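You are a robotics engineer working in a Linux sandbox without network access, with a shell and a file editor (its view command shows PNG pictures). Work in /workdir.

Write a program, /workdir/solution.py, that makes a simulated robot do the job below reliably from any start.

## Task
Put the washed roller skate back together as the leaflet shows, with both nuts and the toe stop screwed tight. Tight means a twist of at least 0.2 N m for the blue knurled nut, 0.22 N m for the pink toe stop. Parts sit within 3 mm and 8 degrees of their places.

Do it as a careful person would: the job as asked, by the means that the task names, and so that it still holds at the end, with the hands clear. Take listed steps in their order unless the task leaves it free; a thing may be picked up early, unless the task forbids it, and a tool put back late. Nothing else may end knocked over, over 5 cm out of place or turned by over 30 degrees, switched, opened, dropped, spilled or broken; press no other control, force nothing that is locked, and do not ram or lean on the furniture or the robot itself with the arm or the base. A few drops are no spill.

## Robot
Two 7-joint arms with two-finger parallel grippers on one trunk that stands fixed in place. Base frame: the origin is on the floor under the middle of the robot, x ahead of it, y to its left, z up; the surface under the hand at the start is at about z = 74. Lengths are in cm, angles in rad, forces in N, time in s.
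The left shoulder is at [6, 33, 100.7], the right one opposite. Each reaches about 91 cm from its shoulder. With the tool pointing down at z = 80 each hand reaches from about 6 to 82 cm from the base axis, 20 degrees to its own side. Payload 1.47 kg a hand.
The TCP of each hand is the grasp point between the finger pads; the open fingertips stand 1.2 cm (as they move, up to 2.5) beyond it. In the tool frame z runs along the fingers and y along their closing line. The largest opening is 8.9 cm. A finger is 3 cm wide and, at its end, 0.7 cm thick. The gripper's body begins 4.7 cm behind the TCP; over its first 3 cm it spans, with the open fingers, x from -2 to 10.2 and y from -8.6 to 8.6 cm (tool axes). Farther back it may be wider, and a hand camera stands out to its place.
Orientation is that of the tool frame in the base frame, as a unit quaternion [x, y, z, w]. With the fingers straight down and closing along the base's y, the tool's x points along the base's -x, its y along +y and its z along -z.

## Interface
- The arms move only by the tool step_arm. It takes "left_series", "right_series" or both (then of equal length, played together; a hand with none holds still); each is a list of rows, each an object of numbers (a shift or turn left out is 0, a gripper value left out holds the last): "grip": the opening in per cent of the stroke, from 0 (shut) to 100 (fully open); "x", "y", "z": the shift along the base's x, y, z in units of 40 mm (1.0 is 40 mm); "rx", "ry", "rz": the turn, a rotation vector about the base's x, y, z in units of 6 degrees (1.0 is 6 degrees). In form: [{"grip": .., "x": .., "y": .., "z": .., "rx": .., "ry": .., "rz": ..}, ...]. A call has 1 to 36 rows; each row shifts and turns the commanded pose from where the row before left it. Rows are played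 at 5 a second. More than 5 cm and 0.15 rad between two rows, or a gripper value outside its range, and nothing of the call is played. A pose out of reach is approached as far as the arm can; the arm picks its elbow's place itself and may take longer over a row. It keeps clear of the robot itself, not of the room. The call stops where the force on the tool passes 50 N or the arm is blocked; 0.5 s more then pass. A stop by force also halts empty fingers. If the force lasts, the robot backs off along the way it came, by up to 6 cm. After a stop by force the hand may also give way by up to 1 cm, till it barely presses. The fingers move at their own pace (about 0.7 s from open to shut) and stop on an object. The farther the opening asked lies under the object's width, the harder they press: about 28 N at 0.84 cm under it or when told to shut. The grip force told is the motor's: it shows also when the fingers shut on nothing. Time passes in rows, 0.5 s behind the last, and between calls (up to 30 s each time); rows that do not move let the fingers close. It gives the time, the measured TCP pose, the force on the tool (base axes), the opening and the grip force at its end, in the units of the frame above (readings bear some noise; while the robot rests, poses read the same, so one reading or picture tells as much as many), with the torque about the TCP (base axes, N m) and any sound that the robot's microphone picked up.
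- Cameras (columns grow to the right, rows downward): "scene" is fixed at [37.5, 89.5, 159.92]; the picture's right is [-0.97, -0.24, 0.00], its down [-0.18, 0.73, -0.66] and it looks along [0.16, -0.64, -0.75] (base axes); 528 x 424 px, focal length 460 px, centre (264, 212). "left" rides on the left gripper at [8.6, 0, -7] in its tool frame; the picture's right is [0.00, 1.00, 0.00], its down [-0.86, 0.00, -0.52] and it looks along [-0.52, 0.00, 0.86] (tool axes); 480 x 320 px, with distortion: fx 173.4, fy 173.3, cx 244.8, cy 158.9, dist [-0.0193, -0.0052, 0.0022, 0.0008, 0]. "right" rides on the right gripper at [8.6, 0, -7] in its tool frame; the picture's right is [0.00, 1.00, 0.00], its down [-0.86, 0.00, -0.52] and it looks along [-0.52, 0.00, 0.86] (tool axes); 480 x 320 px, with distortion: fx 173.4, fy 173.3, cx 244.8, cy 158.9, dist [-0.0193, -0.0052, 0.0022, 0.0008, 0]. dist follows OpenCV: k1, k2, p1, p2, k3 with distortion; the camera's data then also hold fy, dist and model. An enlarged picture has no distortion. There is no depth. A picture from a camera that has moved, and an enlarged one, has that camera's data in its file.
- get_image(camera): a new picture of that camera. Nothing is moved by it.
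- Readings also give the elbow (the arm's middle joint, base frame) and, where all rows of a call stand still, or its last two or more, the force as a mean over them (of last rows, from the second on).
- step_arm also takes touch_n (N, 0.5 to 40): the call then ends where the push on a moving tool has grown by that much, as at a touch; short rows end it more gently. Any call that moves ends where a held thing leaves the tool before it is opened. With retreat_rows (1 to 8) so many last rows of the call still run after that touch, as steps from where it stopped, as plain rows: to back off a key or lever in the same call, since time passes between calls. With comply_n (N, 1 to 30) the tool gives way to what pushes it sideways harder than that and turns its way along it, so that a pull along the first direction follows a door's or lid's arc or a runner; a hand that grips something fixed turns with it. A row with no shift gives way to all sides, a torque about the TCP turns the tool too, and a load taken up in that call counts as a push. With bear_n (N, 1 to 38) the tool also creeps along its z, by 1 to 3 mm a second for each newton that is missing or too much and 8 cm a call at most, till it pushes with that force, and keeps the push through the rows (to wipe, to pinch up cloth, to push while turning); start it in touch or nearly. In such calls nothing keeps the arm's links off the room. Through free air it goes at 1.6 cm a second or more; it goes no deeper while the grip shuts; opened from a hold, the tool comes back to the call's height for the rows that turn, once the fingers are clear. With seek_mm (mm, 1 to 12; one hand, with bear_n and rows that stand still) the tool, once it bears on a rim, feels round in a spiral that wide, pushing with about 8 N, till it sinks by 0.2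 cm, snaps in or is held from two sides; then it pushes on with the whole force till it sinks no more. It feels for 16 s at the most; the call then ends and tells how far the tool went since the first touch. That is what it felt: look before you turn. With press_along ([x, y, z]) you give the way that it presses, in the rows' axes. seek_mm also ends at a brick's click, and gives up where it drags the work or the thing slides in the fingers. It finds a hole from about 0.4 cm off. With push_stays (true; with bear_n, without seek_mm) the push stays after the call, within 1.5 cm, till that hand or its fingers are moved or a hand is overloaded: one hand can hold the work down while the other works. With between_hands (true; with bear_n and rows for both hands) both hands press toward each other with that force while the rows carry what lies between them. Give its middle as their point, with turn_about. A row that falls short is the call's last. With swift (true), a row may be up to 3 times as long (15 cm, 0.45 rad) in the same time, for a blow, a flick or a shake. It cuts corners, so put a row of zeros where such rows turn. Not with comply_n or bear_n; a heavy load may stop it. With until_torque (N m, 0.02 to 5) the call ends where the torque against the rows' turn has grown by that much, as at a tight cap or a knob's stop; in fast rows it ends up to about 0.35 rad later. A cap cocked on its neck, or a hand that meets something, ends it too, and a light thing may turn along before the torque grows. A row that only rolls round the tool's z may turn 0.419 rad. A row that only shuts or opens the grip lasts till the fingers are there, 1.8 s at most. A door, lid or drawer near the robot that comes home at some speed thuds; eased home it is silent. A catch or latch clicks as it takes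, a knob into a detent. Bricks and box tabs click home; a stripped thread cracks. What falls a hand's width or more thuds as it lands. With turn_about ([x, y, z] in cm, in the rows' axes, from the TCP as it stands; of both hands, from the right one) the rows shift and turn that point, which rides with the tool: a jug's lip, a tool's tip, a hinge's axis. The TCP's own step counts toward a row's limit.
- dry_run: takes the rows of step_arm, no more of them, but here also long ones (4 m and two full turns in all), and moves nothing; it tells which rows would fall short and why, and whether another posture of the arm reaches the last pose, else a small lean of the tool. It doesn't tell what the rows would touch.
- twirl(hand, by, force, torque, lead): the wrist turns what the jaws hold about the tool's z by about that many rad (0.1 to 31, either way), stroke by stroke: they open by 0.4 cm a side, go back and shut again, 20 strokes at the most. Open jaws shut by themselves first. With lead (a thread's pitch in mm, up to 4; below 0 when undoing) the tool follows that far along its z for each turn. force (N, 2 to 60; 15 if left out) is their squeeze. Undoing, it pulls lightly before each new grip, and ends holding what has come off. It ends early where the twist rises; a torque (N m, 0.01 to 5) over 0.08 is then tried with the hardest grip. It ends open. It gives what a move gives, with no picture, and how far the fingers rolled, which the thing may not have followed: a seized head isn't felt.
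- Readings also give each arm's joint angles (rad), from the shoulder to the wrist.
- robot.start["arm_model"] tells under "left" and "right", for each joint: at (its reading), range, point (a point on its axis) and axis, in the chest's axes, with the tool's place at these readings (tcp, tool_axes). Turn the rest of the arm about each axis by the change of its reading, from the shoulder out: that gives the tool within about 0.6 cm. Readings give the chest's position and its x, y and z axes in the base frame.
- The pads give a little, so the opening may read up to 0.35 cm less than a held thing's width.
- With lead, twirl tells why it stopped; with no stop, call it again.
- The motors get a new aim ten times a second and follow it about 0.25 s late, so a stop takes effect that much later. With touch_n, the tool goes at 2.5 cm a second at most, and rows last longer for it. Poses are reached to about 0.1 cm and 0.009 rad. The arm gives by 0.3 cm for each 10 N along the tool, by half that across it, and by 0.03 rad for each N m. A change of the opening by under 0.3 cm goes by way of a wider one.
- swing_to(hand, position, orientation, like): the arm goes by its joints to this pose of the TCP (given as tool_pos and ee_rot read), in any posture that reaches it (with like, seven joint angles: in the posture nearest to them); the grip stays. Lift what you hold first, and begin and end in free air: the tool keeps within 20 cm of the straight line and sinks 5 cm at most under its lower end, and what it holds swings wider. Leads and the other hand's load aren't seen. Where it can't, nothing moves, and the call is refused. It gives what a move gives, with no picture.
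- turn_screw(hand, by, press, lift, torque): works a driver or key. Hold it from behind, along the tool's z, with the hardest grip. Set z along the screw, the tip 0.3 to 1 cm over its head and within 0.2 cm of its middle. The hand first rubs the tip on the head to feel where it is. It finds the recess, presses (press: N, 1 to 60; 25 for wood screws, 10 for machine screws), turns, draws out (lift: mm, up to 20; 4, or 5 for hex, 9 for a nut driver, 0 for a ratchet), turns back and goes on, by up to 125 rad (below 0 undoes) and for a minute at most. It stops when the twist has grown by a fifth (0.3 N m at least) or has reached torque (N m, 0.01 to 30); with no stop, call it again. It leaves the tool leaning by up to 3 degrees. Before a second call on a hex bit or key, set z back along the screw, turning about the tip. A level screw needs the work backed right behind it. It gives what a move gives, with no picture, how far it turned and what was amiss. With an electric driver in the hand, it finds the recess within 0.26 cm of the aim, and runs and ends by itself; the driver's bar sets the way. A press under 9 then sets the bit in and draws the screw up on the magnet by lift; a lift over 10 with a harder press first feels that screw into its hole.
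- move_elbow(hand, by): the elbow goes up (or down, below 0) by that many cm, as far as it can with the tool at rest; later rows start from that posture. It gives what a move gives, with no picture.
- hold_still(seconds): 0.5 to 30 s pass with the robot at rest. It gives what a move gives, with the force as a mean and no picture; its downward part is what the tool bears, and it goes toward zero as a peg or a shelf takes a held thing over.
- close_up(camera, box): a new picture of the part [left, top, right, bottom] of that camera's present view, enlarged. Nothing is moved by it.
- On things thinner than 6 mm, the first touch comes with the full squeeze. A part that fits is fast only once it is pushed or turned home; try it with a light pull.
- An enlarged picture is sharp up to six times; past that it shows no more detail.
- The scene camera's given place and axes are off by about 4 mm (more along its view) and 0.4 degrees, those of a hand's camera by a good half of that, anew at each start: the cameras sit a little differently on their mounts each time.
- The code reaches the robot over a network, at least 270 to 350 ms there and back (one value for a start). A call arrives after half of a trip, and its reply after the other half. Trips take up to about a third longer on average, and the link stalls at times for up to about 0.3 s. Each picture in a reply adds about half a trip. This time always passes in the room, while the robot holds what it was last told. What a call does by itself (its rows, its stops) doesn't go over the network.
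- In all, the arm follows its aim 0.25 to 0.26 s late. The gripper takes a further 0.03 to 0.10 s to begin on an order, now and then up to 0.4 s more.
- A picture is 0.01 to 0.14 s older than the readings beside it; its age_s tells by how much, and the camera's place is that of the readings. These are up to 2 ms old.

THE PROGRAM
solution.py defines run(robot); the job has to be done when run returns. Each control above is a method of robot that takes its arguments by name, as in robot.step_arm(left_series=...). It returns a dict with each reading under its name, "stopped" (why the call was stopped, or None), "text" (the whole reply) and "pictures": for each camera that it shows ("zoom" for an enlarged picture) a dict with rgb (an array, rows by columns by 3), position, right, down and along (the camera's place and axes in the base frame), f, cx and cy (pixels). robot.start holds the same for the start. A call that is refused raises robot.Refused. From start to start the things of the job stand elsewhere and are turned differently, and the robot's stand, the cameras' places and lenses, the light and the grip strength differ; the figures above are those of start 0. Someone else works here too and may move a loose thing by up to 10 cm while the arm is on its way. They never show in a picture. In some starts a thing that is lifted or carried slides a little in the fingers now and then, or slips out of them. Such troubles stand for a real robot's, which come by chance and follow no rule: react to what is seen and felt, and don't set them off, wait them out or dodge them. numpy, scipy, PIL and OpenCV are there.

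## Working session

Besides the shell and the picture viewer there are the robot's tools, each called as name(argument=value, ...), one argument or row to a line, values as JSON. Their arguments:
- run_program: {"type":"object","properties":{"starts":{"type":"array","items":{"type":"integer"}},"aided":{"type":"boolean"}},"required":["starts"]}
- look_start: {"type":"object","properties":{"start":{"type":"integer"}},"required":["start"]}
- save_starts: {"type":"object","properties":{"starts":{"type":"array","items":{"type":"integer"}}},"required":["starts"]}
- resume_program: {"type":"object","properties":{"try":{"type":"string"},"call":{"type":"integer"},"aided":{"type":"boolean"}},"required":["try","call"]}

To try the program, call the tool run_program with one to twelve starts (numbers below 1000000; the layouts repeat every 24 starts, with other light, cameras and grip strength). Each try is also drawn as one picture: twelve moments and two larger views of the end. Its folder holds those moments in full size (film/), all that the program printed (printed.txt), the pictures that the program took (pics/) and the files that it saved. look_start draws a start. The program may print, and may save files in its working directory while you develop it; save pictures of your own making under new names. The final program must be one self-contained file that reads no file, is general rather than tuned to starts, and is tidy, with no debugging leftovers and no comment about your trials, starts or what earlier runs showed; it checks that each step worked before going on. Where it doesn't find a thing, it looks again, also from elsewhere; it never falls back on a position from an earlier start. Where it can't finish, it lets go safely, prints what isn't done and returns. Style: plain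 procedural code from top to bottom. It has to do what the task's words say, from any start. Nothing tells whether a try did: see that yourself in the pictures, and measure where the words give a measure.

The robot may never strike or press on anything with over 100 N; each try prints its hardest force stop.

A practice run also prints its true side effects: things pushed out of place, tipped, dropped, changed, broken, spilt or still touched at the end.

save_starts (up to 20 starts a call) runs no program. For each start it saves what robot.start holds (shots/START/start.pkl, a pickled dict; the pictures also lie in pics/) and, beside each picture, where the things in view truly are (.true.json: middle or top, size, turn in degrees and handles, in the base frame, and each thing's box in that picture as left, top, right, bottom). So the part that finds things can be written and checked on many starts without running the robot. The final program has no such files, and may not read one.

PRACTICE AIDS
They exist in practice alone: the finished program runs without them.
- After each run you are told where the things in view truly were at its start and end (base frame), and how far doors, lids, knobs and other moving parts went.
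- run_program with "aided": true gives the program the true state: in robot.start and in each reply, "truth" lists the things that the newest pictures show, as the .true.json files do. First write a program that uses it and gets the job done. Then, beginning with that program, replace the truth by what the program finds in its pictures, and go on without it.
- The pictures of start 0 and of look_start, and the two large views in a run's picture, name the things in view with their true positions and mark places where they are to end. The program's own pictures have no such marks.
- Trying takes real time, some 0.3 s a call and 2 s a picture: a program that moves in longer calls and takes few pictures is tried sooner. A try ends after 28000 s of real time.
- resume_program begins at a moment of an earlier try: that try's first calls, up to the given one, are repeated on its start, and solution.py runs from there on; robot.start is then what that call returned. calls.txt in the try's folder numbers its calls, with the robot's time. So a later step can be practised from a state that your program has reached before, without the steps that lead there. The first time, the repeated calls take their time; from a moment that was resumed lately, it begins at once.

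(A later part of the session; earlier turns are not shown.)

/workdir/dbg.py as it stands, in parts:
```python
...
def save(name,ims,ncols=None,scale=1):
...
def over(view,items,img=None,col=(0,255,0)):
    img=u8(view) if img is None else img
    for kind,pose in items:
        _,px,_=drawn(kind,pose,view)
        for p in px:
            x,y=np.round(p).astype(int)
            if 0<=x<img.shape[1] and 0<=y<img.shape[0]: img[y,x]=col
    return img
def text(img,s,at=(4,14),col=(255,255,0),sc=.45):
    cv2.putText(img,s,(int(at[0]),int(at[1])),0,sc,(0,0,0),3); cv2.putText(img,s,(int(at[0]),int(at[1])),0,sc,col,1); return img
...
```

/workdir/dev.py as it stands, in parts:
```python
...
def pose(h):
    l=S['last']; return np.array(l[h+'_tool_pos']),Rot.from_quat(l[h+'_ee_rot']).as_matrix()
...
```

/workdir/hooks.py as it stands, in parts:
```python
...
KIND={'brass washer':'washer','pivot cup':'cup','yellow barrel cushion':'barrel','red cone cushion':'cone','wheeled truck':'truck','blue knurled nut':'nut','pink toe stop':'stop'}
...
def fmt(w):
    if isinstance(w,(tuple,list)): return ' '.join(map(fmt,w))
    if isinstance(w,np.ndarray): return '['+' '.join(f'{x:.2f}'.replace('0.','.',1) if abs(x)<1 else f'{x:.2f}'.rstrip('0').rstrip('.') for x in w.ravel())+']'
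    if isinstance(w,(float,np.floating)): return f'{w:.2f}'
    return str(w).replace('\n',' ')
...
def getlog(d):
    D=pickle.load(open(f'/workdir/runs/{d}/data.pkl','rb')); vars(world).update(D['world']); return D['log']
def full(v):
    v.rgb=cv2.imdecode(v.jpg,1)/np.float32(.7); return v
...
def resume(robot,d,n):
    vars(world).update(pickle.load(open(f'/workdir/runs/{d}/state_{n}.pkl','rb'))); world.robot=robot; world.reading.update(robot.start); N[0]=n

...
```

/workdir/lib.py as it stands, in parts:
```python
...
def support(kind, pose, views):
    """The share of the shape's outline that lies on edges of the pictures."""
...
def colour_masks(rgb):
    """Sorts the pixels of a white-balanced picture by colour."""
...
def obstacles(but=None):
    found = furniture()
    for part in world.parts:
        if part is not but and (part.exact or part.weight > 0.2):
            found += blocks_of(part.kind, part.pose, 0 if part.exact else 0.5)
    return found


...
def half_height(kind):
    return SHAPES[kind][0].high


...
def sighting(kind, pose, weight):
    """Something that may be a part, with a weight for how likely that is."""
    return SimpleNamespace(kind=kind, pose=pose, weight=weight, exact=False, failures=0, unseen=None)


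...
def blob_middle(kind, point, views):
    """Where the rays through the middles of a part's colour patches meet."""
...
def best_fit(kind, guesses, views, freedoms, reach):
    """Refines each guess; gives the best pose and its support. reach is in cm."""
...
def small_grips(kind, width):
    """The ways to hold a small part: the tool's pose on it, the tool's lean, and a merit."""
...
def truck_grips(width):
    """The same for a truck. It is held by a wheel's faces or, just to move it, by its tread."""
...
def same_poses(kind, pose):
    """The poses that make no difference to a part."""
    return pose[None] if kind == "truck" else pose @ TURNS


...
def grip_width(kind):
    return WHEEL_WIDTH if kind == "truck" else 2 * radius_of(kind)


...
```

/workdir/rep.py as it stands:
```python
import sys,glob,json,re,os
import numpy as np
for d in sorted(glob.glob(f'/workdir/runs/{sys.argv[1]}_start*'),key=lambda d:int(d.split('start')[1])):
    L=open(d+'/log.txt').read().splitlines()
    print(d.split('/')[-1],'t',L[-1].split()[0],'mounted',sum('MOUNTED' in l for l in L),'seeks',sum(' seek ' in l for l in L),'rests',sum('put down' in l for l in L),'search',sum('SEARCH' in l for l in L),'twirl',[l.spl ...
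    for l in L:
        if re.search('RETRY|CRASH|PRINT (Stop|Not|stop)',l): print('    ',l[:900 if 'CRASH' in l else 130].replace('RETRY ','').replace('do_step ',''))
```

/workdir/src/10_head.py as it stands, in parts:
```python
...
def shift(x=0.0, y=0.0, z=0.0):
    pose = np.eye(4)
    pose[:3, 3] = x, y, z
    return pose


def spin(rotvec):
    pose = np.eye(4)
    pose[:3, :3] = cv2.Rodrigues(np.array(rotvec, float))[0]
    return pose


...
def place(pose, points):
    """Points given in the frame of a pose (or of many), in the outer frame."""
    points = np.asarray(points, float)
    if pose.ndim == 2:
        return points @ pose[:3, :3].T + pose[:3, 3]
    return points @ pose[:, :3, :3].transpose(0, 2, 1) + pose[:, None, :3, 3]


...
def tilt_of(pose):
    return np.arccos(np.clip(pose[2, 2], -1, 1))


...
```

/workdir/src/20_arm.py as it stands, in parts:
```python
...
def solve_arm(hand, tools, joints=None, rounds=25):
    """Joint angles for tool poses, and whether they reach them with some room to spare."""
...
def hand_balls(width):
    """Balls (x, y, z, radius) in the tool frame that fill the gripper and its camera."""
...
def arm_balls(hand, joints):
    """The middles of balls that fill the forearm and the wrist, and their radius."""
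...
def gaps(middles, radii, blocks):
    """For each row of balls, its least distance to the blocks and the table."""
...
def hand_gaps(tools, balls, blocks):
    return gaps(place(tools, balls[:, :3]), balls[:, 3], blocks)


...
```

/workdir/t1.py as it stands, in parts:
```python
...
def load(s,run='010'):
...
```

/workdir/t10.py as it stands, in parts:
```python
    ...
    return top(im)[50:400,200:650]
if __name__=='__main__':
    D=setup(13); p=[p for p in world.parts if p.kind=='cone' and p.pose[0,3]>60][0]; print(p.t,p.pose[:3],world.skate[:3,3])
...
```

run_program(
  starts=[0,1,2,3,5,6,7,8],
  aided=true,
)

```text
start 0: the program ran to its end; ended at 1465 s after 539 calls; force stops 0; side effects: none; picture: runs/017_start0/film.png
truly, at the start (base frame, cm): brass washer middle [45.4, 4.1, 76.0], turned -96.0 degrees; brass washer middle [44.7, -2.1, 76.0], turned -96.0 degrees; brass washer middle [44.1, -8.3, 76.0], turned -96.0 degrees; brass washer middle [43.5, -14.4, 76.0], turned -96.0 degrees; brass washer middle [52.8, 3.3, 76.0], turned -96.0 degrees; pivot cup middle [85.4, 52.1, 74.9], turned -104.0 degrees; yellow barrel cushion middle [74.2, 12.6, 74.6], turned -125.0 degrees; red cone cushion middle [44.4, -30.5, 74.5], turned 171.0 degrees; wheeled truck middle [50.6, 52.6, 77.6], turned 47.0 degrees; pivot cup middle [65.9, 35.4, 74.9], turned -145.0 degrees; yellow barrel cushion middle [71.2, -1.6, 74.6], turned -52.0 degrees; red cone cushion middle [72.2, 28.3, 74.5], turned 139.0 degrees; wheeled truck middle [51.7, 37.9, 77.0], turned 80.0 degrees; blue knurled nut middle [71.2, -31.1, 74.9], turned -73.0 degrees; blue knurled nut middle [61.2, -20.6, 75.2], turned 141.0 degrees; pink toe stop middle [77.8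, -15.2, 75.4], turned -79.0 degrees
truly, at the end (base frame, cm): brass washer middle [58.0, 14.8, 89.1], turned -84.0 degrees; brass washer middle [58.0, 25.0, 89.1], turned -68.0 degrees; brass washer middle [58.0, 14.8, 92.5], turned -142.0 degrees; brass washer middle [58.0, 25.0, 92.5], turned -145.0 degrees; brass washer middle [57.9, 7.2, 89.1], turned -80.0 degrees; pivot cup middle [58.0, 11.1, 89.0], turned 155.0 degrees; yellow barrel cushion middle [58.1, 14.7, 89.9], turned -83.0 degrees; red cone cushion middle [58.0, 14.7, 91.7], turned -98.0 degrees; wheeled truck middle [58.1, 13.0, 92.2], turned -90.0 degrees; pivot cup middle [58.1, 28.5, 89.1], turned 126.0 degrees; red cone cushion middle [58.0, 24.9, 91.7], turned 1.0 degrees; wheeled truck middle [58.1, 26.8, 92.2], turned 87.0 degrees; blue knurled nut middle [58.0, 14.7, 93.6], turned -21.0 degrees; blue knurled nut middle [58.0, 24.9, 93.6], turned -114.0 degrees; pink toe stop middle [58.0, 7.2, 90.7], turned -69.0 degrees; truck rest middle [46.8, 48.4, 75.6], turned -91.0 degrees

start 1: the program ran to its end; ended at 1481 s after 546 calls; force stops 0; side effects: none; picture: runs/017_start1/film.png
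truly, at the start (base frame, cm): brass washer middle [43.4, 0.0, 76.0], turned -90.0 degrees; brass washer middle [43.3, -6.2, 76.0], turned -90.0 degrees; brass washer middle [43.3, -12.4, 76.0], turned -90.0 degrees; brass washer middle [43.3, -18.6, 76.0], turned -90.0 degrees; brass washer middle [50.9, 0.0, 76.0], turned -90.0 degrees; pivot cup middle [77.7, -0.5, 74.9], turned 83.0 degrees; yellow barrel cushion middle [71.7, -2.2, 74.6], turned -152.0 degrees; red cone cushion middle [51.6, -7.8, 75.5], turned 100.0 degrees; wheeled truck middle [57.5, 58.0, 76.6], turned 10.0 degrees; pivot cup middle [49.6, 23.6, 74.9], turned 60.0 degrees; yellow barrel cushion middle [57.9, -30.1, 74.6], turned -51.0 degrees; red cone cushion middle [73.6, 13.4, 74.5], turned -64.0 degrees; wheeled truck middle [46.0, 39.8, 77.6], turned -129.0 degrees; blue knurled nut middle [73.3, -14.1, 74.9], turned 8.0 degrees; blue knurled nut middle [51.1, -24.4, 75.2], turned 0.0 degrees; pink toe stop middle [41.6, -38.5, 75.4], turned 180.0 degrees
truly, at the end (base frame, cm): brass washer middle [57.9, 19.9, 89.1], turned -60.0 degrees; brass washer middle [58.0, 9.8, 89.1], turned -52.0 degrees; brass washer middle [58.0, 9.8, 92.5], turned -127.0 degrees; brass washer middle [58.0, 19.9, 92.5], turned -133.0 degrees; brass washer middle [58.0, 2.3, 89.1], turned -76.0 degrees; yellow barrel cushion middle [57.9, 9.8, 89.9], turned -138.0 degrees; red cone cushion middle [58.0, 19.9, 91.7], turned 49.0 degrees; wheeled truck middle [57.9, 8.0, 92.2], turned -92.0 degrees; yellow barrel cushion middle [57.9, 19.9, 89.9], turned -8.0 degrees; wheeled truck middle [58.1, 21.8, 92.2], turned 87.0 degrees; blue knurled nut middle [58.0, 9.7, 93.6], turned 24.0 degrees; blue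 knurled nut middle [58.0, 19.9, 93.6], turned -135.0 degrees; pink toe stop middle [58.0, 2.2, 90.7], turned -152.0 degrees; truck rest middle [46.7, 46.4, 75.6], turned -126.0 degrees

start 2: the program ran to its end; ended at 1395 s after 537 calls; force stops 0; side effects: none; picture: runs/017_start2/film.png
truly, at the start (base frame, cm): brass washer middle [43.2, 0.5, 76.0], turned -87.0 degrees; brass washer middle [43.5, -5.7, 76.0], turned -87.0 degrees; brass washer middle [43.8, -11.9, 76.0], turned -87.0 degrees; brass washer middle [44.0, -18.1, 76.0], turned -87.0 degrees; brass washer middle [50.7, 0.8, 76.0], turned -87.0 degrees; pivot cup middle [74.6, 40.5, 74.9], turned -29.0 degrees; yellow barrel cushion middle [63.4, 10.1, 74.6], turned 155.0 degrees; red cone cushion middle [46.1, 10.8, 74.5], turned 171.0 degrees; wheeled truck middle [49.6, 57.8, 76.6], turned -75.0 degrees; pivot cup middle [69.4, 45.4, 74.9], turned 55.0 degrees; yellow barrel cushion middle [53.4, -5.6, 75.6], turned -130.0 degrees; red cone cushion middle [62.5, -1.4, 75.5], turned -149.0 degrees; wheeled truck middle [71.2, 27.5, 76.6], turned -145.0 degrees; blue knurled nut middle [56.8, -18.1, 75.9], turned 21.0 degrees; blue knurled nut middle [69.6, 14.4, 74.9], turned 126.0 degrees; pink toe stop middle [69.0, -31.2, 75.4], turned -161.0 degrees
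truly, at the end (base frame, cm): brass washer middle [58.0, 19.7, 89.1], turned -162.0 degrees; brass washer middle [58.0, 29.9, 89.1], turned 33.0 degrees; brass washer middle [58.0, 19.8, 92.5], turned -133.0 degrees; brass washer middle [58.0, 29.9, 92.5], turned -119.0 degrees; brass washer middle [58.0, 12.2, 89.1], turned -73.0 degrees; pivot cup middle [58.0, 16.1, 89.0], turned -147.0 degrees; yellow barrel cushion middle [58.1, 19.7, 89.9], turned 35.0 degrees; red cone cushion middle [58.0, 29.9, 91.7], turned 169.0 degrees; wheeled truck middle [58.1, 17.9, 92.2], turned -90.0 degrees; yellow barrel cushion middle [58.0, 29.9, 89.9], turned -114.0 degrees; red cone cushion middle [58.0, 19.8, 91.7], turned 150.0 degrees; wheeled truck middle [58.0, 31.8, 92.2], turned 90.0 degrees; blue knurled nut middle [58.0, 19.7, 93.6], turned 13.0 degrees; blue knurled nut middle [58.0, 29.9, 93.6], turned 116.0 degrees; pink toe stop middle [58.0, 12.2, 90.7], turned -138.0 degrees; truck rest middle [45.4, 43.5, 75.6], turned -114.0 degrees

start 3: the program ran to its end; ended at 3646 s after 2213 calls; force stops 0; side effects: none; picture: runs/017_start3/film.png
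truly, at the start (base frame, cm): brass washer middle [41.5, -3.2, 76.0], turned -86.0 degrees; brass washer middle [41.9, -9.4, 76.0], turned -86.0 degrees; brass washer middle [42.3, -15.6, 76.0], turned -86.0 degrees; brass washer middle [42.7, -21.8, 76.0], turned -86.0 degrees; brass washer middle [49.0, -2.7, 76.0], turned -86.0 degrees; pivot cup middle [74.6, 22.4, 74.9], turned -121.0 degrees; yellow barrel cushion middle [58.0, -25.4, 75.2], turned 175.0 degrees; red cone cushion middle [40.3, 22.2, 74.5], turned -178.0 degrees; wheeled truck middle [72.5, 27.2, 76.6], turned 95.0 degrees; pivot cup middle [79.2, 52.7, 74.9], turned 16.0 degrees; yellow barrel cushion middle [53.6, 6.8, 74.6], turned -128.0 degrees; red cone cushion middle [69.7, 17.8, 74.5], turned 177.0 degrees; wheeled truck middle [61.1, 39.1, 76.6], turned 78.0 degrees; blue knurled nut middle [64.9, 9.1, 74.9], turned 49.0 degrees; blue knurled nut middle [47.0, -11.6, 75.9], turned -76.0 degrees; pink toe stop middle [75.6, -9.6, 75.4], turned 44.0 degrees
truly, at the end (base frame, cm): brass washer middle [58.1, 19.7, 89.6], turned -53.0 degrees; brass washer middle [58.0, 19.8, 89.1], turned -53.0 degrees; brass washer middle [57.9, 30.0, 89.1], turned -27.0 degrees; brass washer middle [57.9, 19.7, 93.1], turned -126.0 degrees; brass washer middle [58.0, 12.2, 89.1], turned -56.0 degrees; pivot cup middle [58.0, 33.5, 89.0], turned -76.0 degrees; yellow barrel cushion middle [57.9, 29.9, 89.9], turned -1.0 degrees; red cone cushion middle [58.0, 19.7, 92.3], turned 130.0 degrees; wheeled truck middle [58.1, 31.7, 92.2], turned 91.0 degrees; yellow barrel cushion middle [58.0, 19.7, 90.4], turned 152.0 degrees; red cone cushion middle [58.0, 29.9, 91.7], turned 146.0 degrees;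 wheeled truck middle [57.9, 17.6, 92.5], turned -91.0 degrees; blue knurled nut middle [64.9, 9.1, 74.9], turned 49.0 degrees; blue knurled nut middle [47.0, -11.6, 75.9], turned -76.0 degrees; pink toe stop middle [58.0, 12.2, 90.7], turned 60.0 degrees

start 5: the program ran to its end; ended at 1573 s after 602 calls; force stops 0; side effects: none; picture: runs/017_start5/film.png
truly, at the start (base frame, cm): brass washer middle [49.6, -2.8, 76.0], turned -99.0 degrees; brass washer middle [48.6, -8.9, 76.0], turned -99.0 degrees; brass washer middle [47.7, -15.1, 76.0], turned -99.0 degrees; brass washer middle [46.7, -21.2, 76.0], turned -99.0 degrees; brass washer middle [57.0, -4.0, 76.0], turned -99.0 degrees; yellow barrel cushion middle [69.2, 16.3, 74.6], turned -168.0 degrees; red cone cushion middle [43.4, -9.7, 75.3], turned -107.0 degrees; wheeled truck middle [47.9, 57.0, 76.7], turned 8.0 degrees; yellow barrel cushion middle [54.0, 0.8, 75.1], turned -84.0 degrees; red cone cushion middle [66.3, 5.7, 74.5], turned -100.0 degrees; wheeled truck middle [38.0, 25.1, 76.6], turned -128.0 degrees; blue knurled nut middle [75.5, 5.8, 74.9], turned 85.0 degrees; blue knurled nut middle [60.8, -4.8, 75.9], turned 81.0 degrees; pink toe stop middle [61.3, -38.3, 75.4], turned -137.0 degrees; parts board middle [55.6, -13.2, 75.1], turned -99.0 degrees; truck rest middle [58.0, 43.0, 75.6], turned -90.0 degrees
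truly, at the end (base frame, cm): brass washer middle [57.9, 19.9, 89.1], turned -104.0 degrees; brass washer middle [58.1, 9.7, 89.1], turned -70.0 degrees; brass washer middle [58.1, 9.7, 92.5], turned -145.0 degrees; brass washer middle [57.9, 19.9, 92.5], turned -133.0 degrees; brass washer middle [58.0, 2.2, 89.1], turned -25.0 degrees; yellow barrel cushion middle [57.9, 19.9, 89.9], turned -128.0 degrees; red cone cushion middle [58.1, 19.9, 91.7], turned 175.0 degrees; wheeled truck middle [58.0, 8.0, 92.2], turned -92.0 degrees; yellow barrel cushion middle [58.0, 9.7, 89.9], turned 180.0 degrees; red cone cushion middle [58.0, 9.6, 91.7], turned 156.0 degrees; wheeled truck middle [58.1, 21.7, 92.2], turned 87.0 degrees; blue knurled nut middle [58.0, 9.7, 93.6], turned 61.0 degrees; blue knurled nut middle [58.0, 19.9, 93.6], turned 82.0 degrees; pink toe stop middle [58.0, 2.2, 90.7], turned -122.0 degrees

start 6: the program ran to its end; ended at 1308 s after 492 calls; force stops 0; side effects: none; picture: runs/017_start6/film.png
truly, at the start (base frame, cm): brass washer middle [58.5, -33.7, 76.0], turned -90.0 degrees; brass washer middle [58.5, -39.9, 76.0], turned -90.0 degrees; brass washer middle [58.5, -46.1, 76.0], turned -90.0 degrees; brass washer middle [58.5, -52.3, 76.0], turned -90.0 degrees; brass washer middle [66.0, -33.7, 76.0], turned -90.0 degrees; yellow barrel cushion middle [62.9, -64.3, 74.6], turned 53.0 degrees; red cone cushion middle [44.5, -38.0, 74.5], turned 71.0 degrees; wheeled truck middle [70.4, 26.6, 77.6], turned 60.0 degrees; yellow barrel cushion middle [73.8, -26.6, 74.6], turned 177.0 degrees; red cone cushion middle [63.3, -38.7, 75.5], turned -88.0 degrees; wheeled truck middle [75.5, -13.3, 76.6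], turned -134.0 degrees; blue knurled nut middle [67.9, -60.1, 74.9], turned 41.0 degrees; blue knurled nut middle [54.8, -34.7, 75.9], turned 88.0 degrees; pink toe stop middle [48.4, -27.8, 75.4], turned -155.0 degrees
truly, at the end (base frame, cm): brass washer middle [63.0, -15.3, 89.1], turned -75.0 degrees; brass washer middle [63.1, -5.1, 89.1], turned -90.0 degrees; brass washer middle [63.0, -5.1, 92.5], turned 15.0 degrees; brass washer middle [63.1, -15.3, 92.5], turned 15.0 degrees; brass washer middle [63.0, -22.8, 89.1], turned -75.0 degrees; pivot cup middle [63.0, -18.8, 89.0], turned -55.0 degrees; yellow barrel cushion middle [63.0, -5.1, 89.9], turned 145.0 degrees; red cone cushion middle [63.0, -15.3, 91.7], turned 160.0 degrees; wheeled truck middle [63.1, -3.3, 92.2], turned 88.0 degrees; pivot cup middle [63.1, -1.5, 89.1], turned -163.0 degrees; yellow barrel cushion middle [63.0, -15.3, 89.9], turned 177.0 degrees; red cone cushion middle [63.0, -5.0, 91.7], turned 2.0 degrees; wheeled truck middle [63.0, -17.1, 92.2], turned -92.0 degrees; blue knurled nut middle [63.0, -15.3, 93.6], turned 5.0 degrees; blue knurled nut middle [63.0, -5.1, 93.6], turned 96.0 degrees; pink toe stop middle [63.0, -22.8, 90.7], turned -155.0 degrees

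start 7: the program ran to its end; ended at 1833 s after 900 calls; force stops 0; side effects: none; picture: runs/017_start7/film.png
truly, at the start (base frame, cm): brass washer middle [49.0, -11.3, 76.0], turned -96.0 degrees; brass washer middle [48.4, -17.4, 76.0], turned -96.0 degrees; brass washer middle [47.8, -23.6, 76.0], turned -96.0 degrees; brass washer middle [47.2, -29.8, 76.0], turned -96.0 degrees; brass washer middle [56.5, -12.0, 76.0], turned -96.0 degrees; pivot cup middle [77.4, -6.7, 74.9], turned -164.0 degrees; yellow barrel cushion middle [64.8, -31.8, 75.6], turned 14.0 degrees; red cone cushion middle [53.8, -43.8, 74.5], turned 136.0 degrees; wheeled truck middle [64.4, 48.6, 76.6], turned -128.0 degrees; yellow barrel cushion middle [81.0, -26.4, 74.6], turned -83.0 degrees; red cone cushion middle [76.0, -1.7, 74.5], turned -59.0 degrees; wheeled truck middle [76.4, 11.1, 76.6], turned -163.0 degrees; blue knurled nut middle [54.6, -32.8, 75.9], turned -100.0 degrees; blue knurled nut middle [42.2, -16.1, 75.2], turned 90.0 degrees; pink toe stop middle [75.8, -22.2, 75.4], turned 90.0 degrees; parts board middle [55.6, -21.2, 75.1], turned -96.0 degrees
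truly, at the end (base frame, cm): brass washer middle [63.0, 9.9, 89.1], turned -64.0 degrees; brass washer middle [63.0, -0.2, 89.1], turned -65.0 degrees; brass washer middle [50.5, -6.4, 74.2], turned -18.0 degrees; brass washer middle [63.0, -0.3, 92.5], turned -19.0 degrees; brass washer middle [63.0, -7.8, 89.1], turned -171.0 degrees; yellow barrel cushion middle [63.0, -0.2, 89.9], turned 29.0 degrees; red cone cushion middle [63.0, 9.9, 91.7], turned -118.0 degrees; wheeled truck middle [63.1, -2.1, 92.2], turned -89.0 degrees; pivot cup middle [63.0, -3.9, 89.0], turned 160.0 degrees; yellow barrel cushion middle [62.9, 9.9, 89.9], turned -50.0 degrees; wheeled truck middle [63.0, 11.8, 92.2], turned 91.0 degrees; blue knurled nut middle [54.6, -32.8, 75.9], turned -100.0 degrees; blue knurled nut middle [42.2, -16.1, 75.2], turned 90.0 degrees; pink toe stop middle [63.0, -7.8, 90.7], turned 88.0 degrees

start 8: the program ran to its end; ended at 1512 s after 599 calls; force stops 0; side effects: none; picture: runs/017_start8/film.png
truly, at the start (base frame, cm): brass washer middle [53.4, -6.9, 76.0], turned -90.0 degrees; brass washer middle [53.4, -13.1, 76.0], turned -90.0 degrees; brass washer middle [53.5, -19.3, 76.0], turned -90.0 degrees; brass washer middle [53.5, -25.5, 76.0], turned -90.0 degrees; brass washer middle [60.9, -6.8, 76.0], turned -90.0 degrees; pivot cup middle [60.5, 43.0, 74.9], turned -135.0 degrees; yellow barrel cushion middle [37.0, -9.3, 74.6], turned 149.0 degrees; red cone cushion middle [48.1, 13.6, 74.5], turned 52.0 degrees; wheeled truck middle [44.8, 40.3, 78.2], turned 112.0 degrees; pivot cup middle [69.8, 12.4, 74.9], turned 122.0 degrees; yellow barrel cushion middle [53.6, -29.6, 75.1], turned -180.0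 degrees; red cone cushion middle [64.2, -11.6, 75.5], turned -51.0 degrees; wheeled truck middle [64.5, 27.1, 76.6], turned 5.0 degrees; blue knurled nut middle [47.9, -21.9, 75.2], turned 112.0 degrees; blue knurled nut middle [31.7, 2.0, 74.9], turned -89.0 degrees; pink toe stop middle [78.4, -19.5, 75.4], turned -29.0 degrees
truly, at the end (base frame, cm): brass washer middle [58.0, 19.9, 89.1], turned -58.0 degrees; brass washer middle [58.0, 9.7, 89.1], turned -58.0 degrees; brass washer middle [58.0, 9.8, 92.5], turned -135.0 degrees; brass washer middle [58.0, 19.9, 92.5], turned 44.0 degrees; brass washer middle [58.1, 2.2, 89.1], turned -105.0 degrees; yellow barrel cushion middle [58.0, 9.7, 89.9], turned 122.0 degrees; red cone cushion middle [58.0, 20.0, 91.7], turned 111.0 degrees; wheeled truck middle [58.1, 8.0, 92.2], turned -92.0 degrees; yellow barrel cushion middle [57.9, 20.0, 89.9], turned -46.0 degrees; red cone cushion middle [58.0, 9.7, 91.7], turned 23.0 degrees; wheeled truck middle [58.1, 21.8, 92.2], turned 89.0 degrees; blue knurled nut middle [58.0, 19.9, 93.6], turned 107.0 degrees; blue knurled nut middle [58.0, 9.7, 93.6], turned -121.0 degrees; pink toe stop middle [58.0, 2.2, 90.7], turned -24.0 degrees
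```

```bash
cd /workdir && python3 rep.py 017
```

```text
017_start0 t 1459 mounted 16 seeks 5 rests 0 search 0 twirl ['25.26', '44.63', '38.66']
017_start1 t 1474 mounted 16 seeks 5 rests 0 search 0 twirl ['25.10', '38.10', '50.58']
017_start2 t 1390 mounted 16 seeks 1 rests 0 search 0 twirl ['25.27', '38.29', '38.57']
     339 #108 the washer is not seen where it was
017_start3 t 3641 mounted 13 seeks 5 rests 2 search 203 twirl ['25.29']
     1146 #328 no hand can get at the stop
     1379 #353 no hand can get at the cup
     1483 #376 the barrel is not between the fingers
     1538 #385 the barrel is not seen in its place
     1783 #432 the truck is not seen in its place
     2380 #605 no washer was found
     2534 #669 no washer was found
     2694 #733 no washer was found
     2843 #797 no washer was found
     3016 #871 no washer was found
     3172 #943 no washer was found
     3330 #1015 no washer was found
     3484 #1093 no washer was found
     3641 #1165 no washer was found
     3641 #1165 PRINT Stopped because no washer was found
     3641 #1165 PRINT Not done: upper washers, nuts
017_start5 t 1567 mounted 16 seeks 5 rests 2 search 0 twirl ['25.39', '38.47', '37.93']
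     1110 #214 no hand can get at the nut
017_start6 t 1302 mounted 16 seeks 2 rests 0 search 0 twirl ['25.29', '37.93', '37.94']
     619 #148 the barrel is not seen where it was
017_start7 t 1828 mounted 13 seeks 2 rests 1 search 57 twirl ['25.08']
     958 #195 the arm stopped in row 17 (left hand): the held thing left the tool; the commanded pose is now the measured
     993 #205 no hand can get at the washer
     1005 #208 no hand can get at the washer
     1046 #218 no hand can get at the washer
     1062 #221 no hand can get at the washer
     1254 #265 no hand can get at the washer
     1441 #308 no hand can get at the washer
     1639 #355 no hand can get at the washer
     1828 #402 no hand can get at the washer
     1828 #402 PRINT Stopped because no hand can get at the washer
     1828 #402 PRINT Not done: upper washers, nuts
017_start8 t 1506 mounted 16 seeks 3 rests 0 search 0 twirl ['25.55', '37.93', '38.66']
     666 #146 no hand can get at the barrel
     706 #150 the barrel is not seen where it was
```

```bash
cd /workdir && grep -E 'PLAN|TROUBLE|MOUNTED|shows|RETRY|put down' runs/017_start3/log.txt | head -52 | cut -c1-140; grep SEARCH runs/017_start3/log.txt | sed -n '1p;8p;14p;15p;20p' | cut -c1-100; grep -E 'identify (washer|barrel)' runs/017_start3/log.txt | head -20 | cut -c1-100
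```

```text
654 #205 PLAN washer [48.99 -2.7 76] 0 left 0 [.00 -.00 2.24] 2.56 1.30 3.50 5.49 [57.98 12.13 89.1] 0
693 #212 shows washer [.07 -.03 .00] [.00 .00 -.00] 0.72 0.52
693 #212 MOUNTED washer
865 #254 PLAN washer [41.89 -9.37 76] 0 left 0 [.00 -.00 2.24] 2.56 1.30 3.50 4.97 [57.99 19.63 89.1] 0
917 #261 shows washer [-.04 -.01 .00] [.00 .00 -.00] 0.63 0.46
917 #261 MOUNTED washer
1100 #320 PLAN washer [42.29 -15.57 76] 0 left 0 [.00 -.00 2.24] 2.56 1.30 3.50 4.96 [58 29.83 89.1] 0
1146 #328 shows washer [-.04 .06 .00] [.00 .00 -.00] 0.60 0.40
1146 #328 MOUNTED washer
1146 #328 RETRY do_step no hand can get at the stop
1168 #335 PLAN stop [75.62 -9.65 75.35] 0 right -10 [-.16 -.00 2.31] 3.72 1.30 3.50 5.32 [57.97 12.22 90.65] 0
1207 #344 shows stop [.01 .01 .00] [.00 .00 .00] 0.86 0.91
1344 #349 shows stop [.04 -.05 .00] [.00 .00 -.00] 0.76 0.74
1344 #349 MOUNTED stop
1344 #349 PLAN truck [61.17 39.36 77.06] 20 left -40 [.00 5.33 3.33] 2.92 1.30 3.50 5.91 [42 8 77.17] 19
1376 #353 put down True [-.13 .41 .11]
1379 #353 RETRY do_step no hand can get at the cup
1379 #353 PLAN cup [74.73 22.34 74.95] 0 left 0 [.00 -.00 2.65] 1.38 1.30 3.50 5.37 [58 33.43 89] 0
1418 #363 shows cup [.05 -.16 .00] [.00 .00 -.00] 0.42 0.88
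1418 #363 MOUNTED cup
1418 #363 PLAN cup [79.32 52.65 74.95] 0 left -10 [-.10 -.00 2.64] 1.38 1.30 3.50 4.83 [57.98 16.03 89] 0
1451 #373 shows cup [.05 .02 .00] [.00 .00 -.00] 0.66 0.83
1451 #373 MOUNTED cup
1451 #373 PLAN barrel [53.62 6.68 74.6] 0 right -20 [-.90 -.00 2.14] 2.48 1.30 3.50 4.00 [57.96 19.72 89.9] 0
1480 #376 TROUBLE the barrel is not between the fingers
1483 #376 RETRY do_step the barrel is not between the fingers
1483 #376 PLAN barrel [41.49 -3.18 75.6] 0 left 0 [.00 -.00 2.14] 2.48 1.30 3.50 4.98 [57.99 19.63 89.9] 0
1529 #384 shows barrel [-.05 -.06 .00] [.00 .00 -.00] 0.34 0.07
1533 #385 shows barrel [.13 .13 .00] [.00 .00 -.00] 0.30 0.01
1533 #385 TROUBLE the barrel is not seen in its place
1538 #385 RETRY do_step the barrel is not seen in its place
1544 #392 PLAN barrel [53.74 6.5 74.6] 0 right -20 [-.90 -.00 2.14] 2.48 1.30 3.50 4.05 [57.96 19.72 89.9] 0
1600 #400 shows barrel [-.14 -.10 .00] [.00 .00 .00] 0.58 0.57
1600 #400 MOUNTED barrel
1600 #400 PLAN barrel [58.04 -25.32 75.24] 90 right 30 [-.90 -.00 2.14] 2.48 1.30 3.50 3.51 [57.95 29.92 89.9] 0
1640 #407 shows barrel [-.02 -.04 .00] [.00 .00 .00] 0.74 0.82
1640 #407 MOUNTED barrel
1640 #407 PLAN cone [69.77 17.77 74.55] 0 left 0 [-.45 -.00 2.19] 2.48 1.30 3.50 5.21 [32 -20 74.55] 0
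1689 #411 put down True [.06 .07 .03]
1705 #416 PLAN truck [72.55 27.44 77.18] 20 left -20 [.00 5.33 3.33] 2.92 1.30 3.50 6.04 [58 32.15 92.56] 0
1744 #424 shows truck [.06 -.12 .10] [1.6 -1.2 1.1] 0.73 0.42
1744 #424 MOUNTED truck
1744 #424 PLAN truck [41.92 8.54 77.11] 20 left 0 [-.00 -5.33 3.33] 2.92 1.30 3.50 6.35 [57.99 17.31 92.56] 0
1776 #431 shows truck [-.09 .01 -.07] [-12.3 3.5 4.1] 0.39 0.38
1780 #432 shows truck [.03 -.35 .26] [7.8 .20 .60] 0.67 0.44
1780 #432 TROUBLE the truck is not seen in its place
1783 #432 RETRY do_step the truck is not seen in its place
1897 #469 MOUNTED truck
1922 #472 PLAN cone [40.42 22.12 74.55] 0 left 0 [.90 -.00 2.19] 2.48 1.30 3.50 4.76 [57.99 19.63 91.65] 0
1985 #479 shows cone [.04 .26 .00] [.00 .00 -.00] 0.39 0.45
1985 #479 MOUNTED cone
1985 #479 PLAN cone [32.02 -19.72 74.55] 0 left 0 [-.90 -.00 2.19] 2.48 1.30 3.50 4.77 [58 29.83 91.65] 0
311 #108 SEARCH washer 38 -3
380 #136 SEARCH washer -6 0 0
470 #155 SEARCH washer -14 0 -13.60
482 #157 SEARCH washer 38 -3
533 #177 SEARCH washer 42 50
181 #68   identify washer 1.69 [53.7 6.76 74.5] 15 0.62 0.09
181 #68   identify barrel 1.69 [53.62 6.68 74.6] 0 0.64 0.82
203 #77   identify washer 1.35 [48.99 -2.7 76] 0 0.73 0.53
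203 #77   identify barrel 1.35 [48.97 -2.7 75.6] 0 0.71 0.34
230 #89   identify washer 0.44 [41.49 -3.19 76] 0 0.75 0.16
230 #89   identify barrel 0.44 [41.49 -3.18 75.6] 0 0.69 0.36
246 #94   identify washer 1.66 [58.03 -25.35 75.53] 21 0.37 0.23
246 #94   identify barrel 1.66 [58.04 -25.32 75.24] 90 0.81 0.66
294 #105   identify washer 0.32 [42.29 -15.57 76] 0 0.82 0.47
294 #105   identify barrel 0.32 [42.29 -15.56 75.6] 0 0.80 0.03
294 #105   identify washer 0.39 [42.7 -21.76 76] 0 0.86 0.49
294 #105   identify barrel 0.39 [42.71 -21.76 75.6] 0 0.76 0.07
311 #108   identify washer 0.36 [41.89 -9.37 76] 0 0.83 0.51
311 #108   identify barrel 0.36 [41.9 -9.38 75.6] 0 0.79 0.00
1544 #392   identify washer 9.00 [53.75 6.5 74.98] 0 0.65 0.09
1544 #392   identify barrel 9.00 [53.74 6.5 74.6] 0 0.81 0.81
1705 #416   identify washer 9.00 [47.96 1.38 74.2] 0 0.06 0.00
1705 #416   identify barrel 9.00 [47.62 1.58 75.3] 55 0.16 0.00
```

```bash
cd /workdir && ls runs/017_start7/state_* | sort -t_ -k3 -n | tail -9 | tr '\n' ' '; python3 - <<'P'
from hooks import *
L=getlog('017_start3')
ims=[text(over(full(L[i]),getattr(L[i],'marks',[])),f'#{i}') for i in (86,89,377,378,380,384)]
for i in (377,378,380):
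    v=L[i]; k,p=v.marks[0]
    print(i,best_fit('barrel',[p],[v],ALL_WAYS[:2],.2)[1],best_fit('washer',[shift(z=.4)@p],[v],ALL_WAYS[:2],.2)[1])
L=getlog('017_start7')
ims+=[text(over(full(L[i]),getattr(L[i],'marks',[])),f'#{i}') for i in (206,207,208)]
save('a.png',ims,3,.8)
for d in (0,1,2,3,5,6,7,8):
    L=getlog(f'017_start{d}'); out=[]
    for l in open(f'runs/017_start{d}/log.txt'):
        if ' hover ' in l:
            v=L[int(l.split()[1][1:])]; k,p=v.marks[0]
            if k in('washer','barrel'):
                full(v); o='washer' if k=='barrel' else 'barrel'
                out.append(f"{k[0]}{support(k,p,[v]):.2f}/{best_fit(o,[p@shift(z=half_height(k)-half_height(o))],[v],ALL_WAYS[:2],.2)[1]:.2f}".replace('0.',''))
    print(d,*out)
P
```

```text
runs/017_start7/state_427.pkl runs/017_start7/state_442.pkl runs/017_start7/state_462.pkl runs/017_start7/state_469.pkl runs/017_start7/state_493.pkl runs/017_start7/state_502.pkl runs/017_start7/state_601.pkl runs/017_start7/state_696.pkl runs/017_start7/state_801.pkl 377 0.7245837824086481 0.8704793376416692
378 0.7359453144124577 0.8695252778027903
380 0.6795859608724578 0.8445846559704749
0 w94/79 w90/76 w89/73 w90/71 w88/75 w87/70 b97/66 b96/66 b98/72 b98/70 w89/75 w88/72 w88/74 w87/72
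1 w86/65 w85/63 w86/71 w84/70 w84/70 w87/68 b98/68 b95/67 b99/76 b97/71 w88/71 w86/67 w87/70 w86/72
2 w87/73 w87/71 w18/18 w90/70 w86/67 w83/63 w71/55 b95/67 b92/63 b96/68 b96/65 w88/75 w85/69 w84/72 w84/69
3 w86/73 w86/71 w87/74 w87/71 w85/71 w85/69 b95/73 b98/71 b73/87 b74/87 b95/71 b97/66 b87/59 b94/68 w89/72 w85/73
5 w83/66 w81/61 w88/74 w89/71 w86/71 w89/71 b82/20 b82/21 b95/63 b96/63 b97/65 b94/64 w91/78 w90/74 w87/73 w87/76
6 w90/75 w88/74 w88/73 w87/73 w90/75 w87/72 b97/65 b95/62 b02/01 b97/65 b95/66 w89/78 w90/74 w89/75 w87/73
7 w93/80 w89/75 w89/74 w88/72 w87/76 w90/71 b99/67 b99/66 b99/69 b98/69 w88/76 w87/75 w88/73 w88/72
8 w89/77 w89/73 w88/73 w87/71 w89/75 w89/74 b01/01 b97/64 b96/66 b95/75 b96/69 w88/76 w89/76 w90/75 w88/81
```

View /workdir/v/a.png

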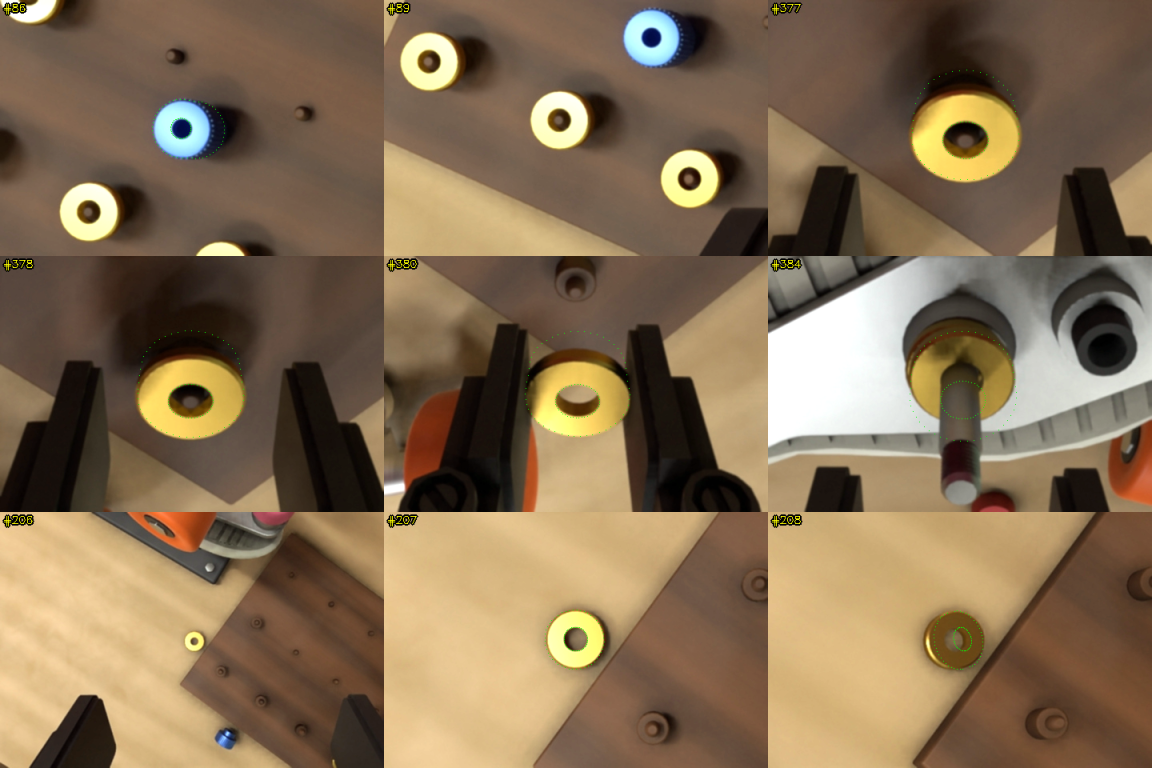

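```bash
cd /workdir && awk '$1>955' runs/017_start7/log.txt | grep -E 'identify washer|PLAN' | head -12 | cut -c1-120; python3 - <<'P'
from hooks import *
lib.note=lambda *w:print(fmt(w))
L=getlog('017_start7'); V=[full(L[i]) for i in (207,208)]
print([v.pose[:3,3] for v in V])
c=np.array([50.5,-6.4,74.2])
print(blob_middle('washer',c+[0,0,1],V), best_fit('washer',[shift(*c)],V,ALL_WAYS[:3],.2))
ims=[]
for v in V:
    m=colour_masks(v.rgb); ims.append(255*np.dstack([m['washer'],m['barrel'],m['wood']]))
save('a.png',ims,2,.6)
# statistics of identify against truth
import re
for d in (0,1,2,3,5,6,7,8):
    D=pickle.load(open(f'runs/017_start{d}/data.pkl','rb')); T=D['truth']; out=[]; fp=[]
    for l in open(f'runs/017_start{d}/log.txt'):
        m=re.match(r'(\d+) #(\d+) +identify (\w+) ([\d.]+) \[(.*)\] (\d+) ([\d.]+) ([\d.]+)',l)
        if not m: continue
        p=np.array(m[5].split(),float); i=int(m[2])
        ts=[t for j,tt in T if i-8<=j<=i for t in tt if KIND.get(t['name'])==m[3] and norm(np.array(t['centre'])-p)<2]
        if ts:
            t=ts[-1]; e=norm(np.array(t['centre'])-p)
            if float(m[7])<.6 or float(m[8])<.3 or m[3]!='truck' and (e>.2 or abs(t['tilt']-int(m[6]))>4 and abs(180-t['tilt']-int(m[6]))>4): out.append(f"#{i} {m[3]} e{e:.2f} t{m[6]}/{t['tilt']} {m[7]} {m[8]};")
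        elif m[3] not in('washer','barrel'): fp.append((float(m[7]),float(m[8]),m[3],i))
    print(d,*out[:9],'| FP',sorted(fp)[-2:])
P
```

```text
976 #198   identify washer 9.00 [62.96 -.22 92.52] 25 0.48 0.00
993 #205   identify washer 0.79 [50.54 -6.41 74.2] 0 0.85 0.49
1005 #208   identify washer 0.79 [50.52 -6.41 74.62] 21 0.80 0.48
1017 #211   identify washer 0.79 [50.53 -6.41 74.2] 0 0.84 0.50
1017 #211 PLAN washer [47.22 -29.81 76] 0 right 0 [-.90 -.00 2.24] 2.56 1.30 3.50 4.99 [62.99 -.30 92.4] 0
1062 #221   identify washer 0.79 [50.53 -6.41 74.2] 0 0.84 0.49
1077 #224   identify washer 0.79 [50.56 -6.43 74.2] 0 0.85 0.50
1276 #268   identify washer 0.79 [50.52 -6.42 74.2] 0 0.83 0.50
1462 #311   identify washer 0.79 [50.55 -6.41 74.2] 0 0.84 0.49
1661 #358   identify washer 0.79 [50.54 -6.43 74.2] 0 0.85 0.50
[array([ 52.11, -10.2 , 110.51]), array([ 36.46,   7.62, 110.49])]
[50.28 -6.11 75.  ] (array([[ 1.  ,  0.  ,  0.  , 50.55],
       [ 0.  ,  1.  ,  0.  , -6.41],
       [ 0.  ,  0.  ,  1.  , 74.17],
       [ 0.  ,  0.  ,  0.  ,  1.  ]]), np.float64(0.6976801584511673))
0 | FP []
1 #58 cone e0.20 t0/0 0.80 0.74; #65 cone e0.21 t0/0 0.85 0.88; #75 washer e0.26 t0/0 0.56 0.47; | FP []
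2 #78 washer e0.81 t0/0 0.77 0.80; | FP []
3 #89 washer e0.01 t0/0 0.75 0.16; | FP [(0.43, 0.31, 'cup', 310), (0.51, 0.24, 'cup', 145)]
5 #87 washer e0.22 t0/0 0.68 0.77; #87 cone e0.23 t51/51 0.88 0.91; | FP []
6 #153 barrel e1.75 t0/0 0.00 0.00; | FP []
7 #208 washer e0.42 t21/180 0.80 0.48; | FP []
8 #155 barrel e1.87 t0/0 0.00 0.00; | FP []
```

View /workdir/v/a.png

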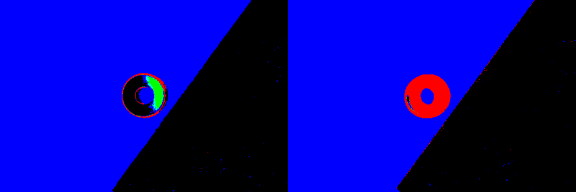

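```bash
cd /workdir && cat > t11.py <<'P'
from hooks import *
lib.note=lambda *w:print(fmt(w))
def load(d,n): vars(world).update(pickle.load(open(f'/workdir/runs/{d}/state_{n}.pkl','rb')))
def why(p):
    kind=p.kind; w=grip_width(kind); G,leans,merits=map(np.array,zip(*(truck_grips(w) if kind=='truck' else small_grips(kind,w)))); blocks=obstacles(p)
    poses=same_poses(kind,p.pose if tilt_of(p.pose)<2.1 else p.pose@spin(np.pi*EX))
    T=(poses@G[:,None]).reshape(-1,4,4); L=np.repeat(leans,len(poses))
    balls=np.vstack([hand_balls(w+.7),hand_balls(w+.3)]); g=hand_gaps(T,balls,blocks); f=hand_gaps(T,balls[balls[:,3]<1],blocks)
    up=np.min([hand_gaps(shift(z=z)@T@shift(z=-3.5),balls,blocks) for z in (0,2,4,7,10,14)],0)
    for h in HANDS:
        J,r=solve_arm(h,T); ag=gaps(*arm_balls(h,J),blocks)
        print(h,[(round(np.degrees(l)),*[int((m&(L==l)).sum()) for m in (f>.06,g>.06,(g>.06)&r&(ag>.5),(g>.06)&r&(ag>.5)&(up>.06))]) for l in np.unique(L) if ((f>.06)&(L==l)).any()])
    k=f>.06; print(g[k],up[k])
if __name__=='__main__':
    load('017_start7',442); print([(p.kind,p.pose[:3,3],p.exact,round(p.weight,2)) for p in world.parts])
    p=sighting('washer',shift(50.54,-6.41,74.2),1); p.exact=True; why(p); print(place(world.boards[0].back,p.pose[:3,3]),world.boards[0].half)
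P
python3 t11.py
```

```text
[('washer', array([ 47.22, -29.81,  76.  ]), True, np.float64(1.15)), ('nut', array([ 54.65, -32.85,  75.9 ]), True, np.float64(2.33)), ('nut', array([ 42.28, -16.14,  75.24]), True, np.float64(0.48)), ('washer', array([63.07, -0.25, 92.4 ]), False, 9.0)]
left [(0, 6, 6, 6, 0)]
right [(0, 6, 6, 6, 0)]
[0.11 0.11 0.11 0.11 0.11 0.11] [-0.1  -0.66 -0.51 -0.51 -0.1  -0.66]
[14.02  6.52 -0.3 ] [12.4 11.5  0.5]
```

```bash
cd /workdir && python3 - <<'P'
import json,re
for d in (0,1,2,5,6,8):
    T=json.load(open(f'/workdir/runs/017_start{d}/end.json'))
    print(d,[(t['name'].split()[-1],t['tilt']) for t in T if t.get('tilt',0)%180>0], sorted({(t['name'].split()[0],*t['foot_top_z']) for t in T if 'foot_top_z' in t and t['foot_top_z'][0]>85 }) if d in(0,6) else '')
P
for d in 0 1; do awk '/PLAN nut/{f=1} f' runs/017_start$d/log.txt | grep -E 'PLAN|down|seek|shows|twirl|centre' | sed 's/\[.00 .00 -*.00\]//; s/the twist.*for/TIGHT/' | cut -d' ' -f3- | cut -c1-90 | tr '\n' '|'; echo; echo; done; grep -h ' shows ' runs/017_start[0125678]/log.txt | awk '{k=$4; m=$(NF-1); c=$NF; if(!(k in a)||m<a[k])a[k]=m; if(!(k in b)||c<b[k])b[k]=c} END{for(k in a) print k,a[k],b[k]}'; grep -h ' route ' runs/017_start[012568]/log.txt | awk '$6<-0.5 || $7<0.3' | cut -d' ' -f1,4- | tr '\n' '|'; grep -h touched runs/017*/log.txt; grep -hvE '^(left_|right_|chest|clock|---|stops so far|the (left|right) tool went|stopped in|.* joints allow)' runs/017_start*/replies.txt | sed -E 's/[0-9]+(\.[0-9]+)?/N/g' | sort | uniq -c | cut -c1-200
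```

```text
0 [] [('blue', 92.7, 94.5), ('brass', 88.9, 89.3), ('brass', 92.2, 92.7), ('pink', 89.3, 92.0), ('pivot', 88.1, 90.0), ('red', 91.1, 92.2), ('wheeled', 89.0, 95.4), ('yellow', 89.3, 90.5)]
1 [('cup', 1)] 
2 [] 
5 [] 
6 [] [('blue', 92.7, 94.5), ('brass', 88.9, 89.3), ('brass', 92.2, 92.7), ('pink', 89.3, 92.0), ('pivot', 88.1, 90.0), ('red', 91.1, 92.2), ('wheeled', 89.0, 95.4), ('yellow', 89.3, 90.5)]
8 [] 
PLAN nut [61.27 -20.52 75.15] 53 right -30 [-.23 -.00 2.28] 2.48 1.30 3.50 4.87 [58 24.96 |down True [-.02 .00 .75]|shows nut [.03 -.05 .00]  0.72 0.91|centre [.09 -.09 -1.43]|centre [.01 .08 -.21]|centre [-.11 .01 .01]|twirl 13.00 None [.02 -.05 2.92] 3.72|centre [-.02 .07 -.03]|twirl 26.01 None [-.04 -.05 2.67] 3.65|centre [.03 .03 .07]|twirl 38.76 None [-.03 -.02 2.46] 3.67|centre [.03 .05 .28]|centre [.02 -.08 -.05]|twirl 44.63 TIGHT [-.01 -.04 2.7] 3.70|shows nut [.01 -.02 .00]  0.89 0.93|PLAN nut [71.22 -30.96 74.9] 0 right -10 [-.53 -.00 2.34] 2.48 1.30 3.50 5.14 [58.01 14.76|down True [.04 -.04 .79]|shows nut [-.04 -.19 .00]  0.69 0.94|centre [.13 -.05 -1.48]|centre [-.02 -.02 -.06]|twirl 13.00 None [-.02 -.01 2.98] 3.81|centre [.04 -.03 -.09]|twirl 26.01 None [-.03 .01 2.73] 3.81|centre [-.04 -.00 -.02]|twirl 38.66 TIGHT [.04 .00 2.49] 3.58|shows nut [-.00 -.02 .00]  0.84 0.93|

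PLAN nut [73.3 -14.1 74.9] 0 right 0 [.00 -.00 2.34] 2.48 1.30 3.50 5.49 [57.98 9.71 93.5]|down True [-.12 .08 1.29]|seek [.05 .07 .69] ): it sank and bears a|down True [.05 .07 .69]|shows nut [-.18 -.19 .00]  0.74 0.90|centre [-.03 .04 -1.59]|centre [-.05 -.06 -.14]|centre [.11 -.01 .01]|twirl 13.00 None [.01 -.02 2.87] 3.70|centre [.03 .02 .02]|twirl 26.01 None [-.05 .00 2.58] 3.70|centre [.05 -.02 .18]|centre [-.03 -.00 -.03]|twirl 38.10 TIGHT [.00 -.02 2.51] 3.62|shows nut [.02 -.02 .00]  0.83 0.94|PLAN nut [51.14 -24.4 75.24] 90 right 30 [-.68 -.00 2.28] 2.48 1.30 3.50 3.46 [57.97 19.91|down True [.01 -.03 .79]|shows nut [.03 .17 .00]  0.32 0.81|shows nut [.13 .03 .00]  0.80 0.89|shows nut [-.03 .22 .00]  0.75 0.85|centre [.00 -.22 -1.7]|centre [.07 .17 .05]|centre [-.08 .05 .03]|twirl 13.00 None [-.01 -.01 2.83] 3.83|centre [-.03 .01 .04]|twirl 26.01 None [.05 -.07 2.48] 3.83|centre [-.01 .05 .26]|centre [-.03 -.03 -.01]|twirl 39.01 None [-.04 .08 2.58] 3.75|centre [.07 -.05 .16]|centre [.00 .04 -.07]|twirl 50.58 TIGHT [.10 .06 2.73] 3.72|shows nut [-.02 -.01 .00]  0.79 0.88|

barrel 0.69 0.27
nut 0.32 0.74
washer 0.58 0.13
truck 0.66 0.38
cone 0.58 0.40
cup 0.42 0.36
stop 0.80 0.73
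788 left 41 -0.81 0.06 0.34|804 left 28 -0.14 0.06 0.41|976 left 15 -1.99 0.01 0.16|1000 left 14 -1.36 0.64 0.09|814 right 30 -0.73 0.27 0.20|914 left 29 -0.20 0.06 0.66|1360 right 31 -0.79 0.21 0.31|838 left 23 -1.50 0.06 0.10|     54 fingers rolled: N
      1 heard: thud
     20 stopped: the twist at the wrist rose to the torque asked for
     54 strokes: N
```

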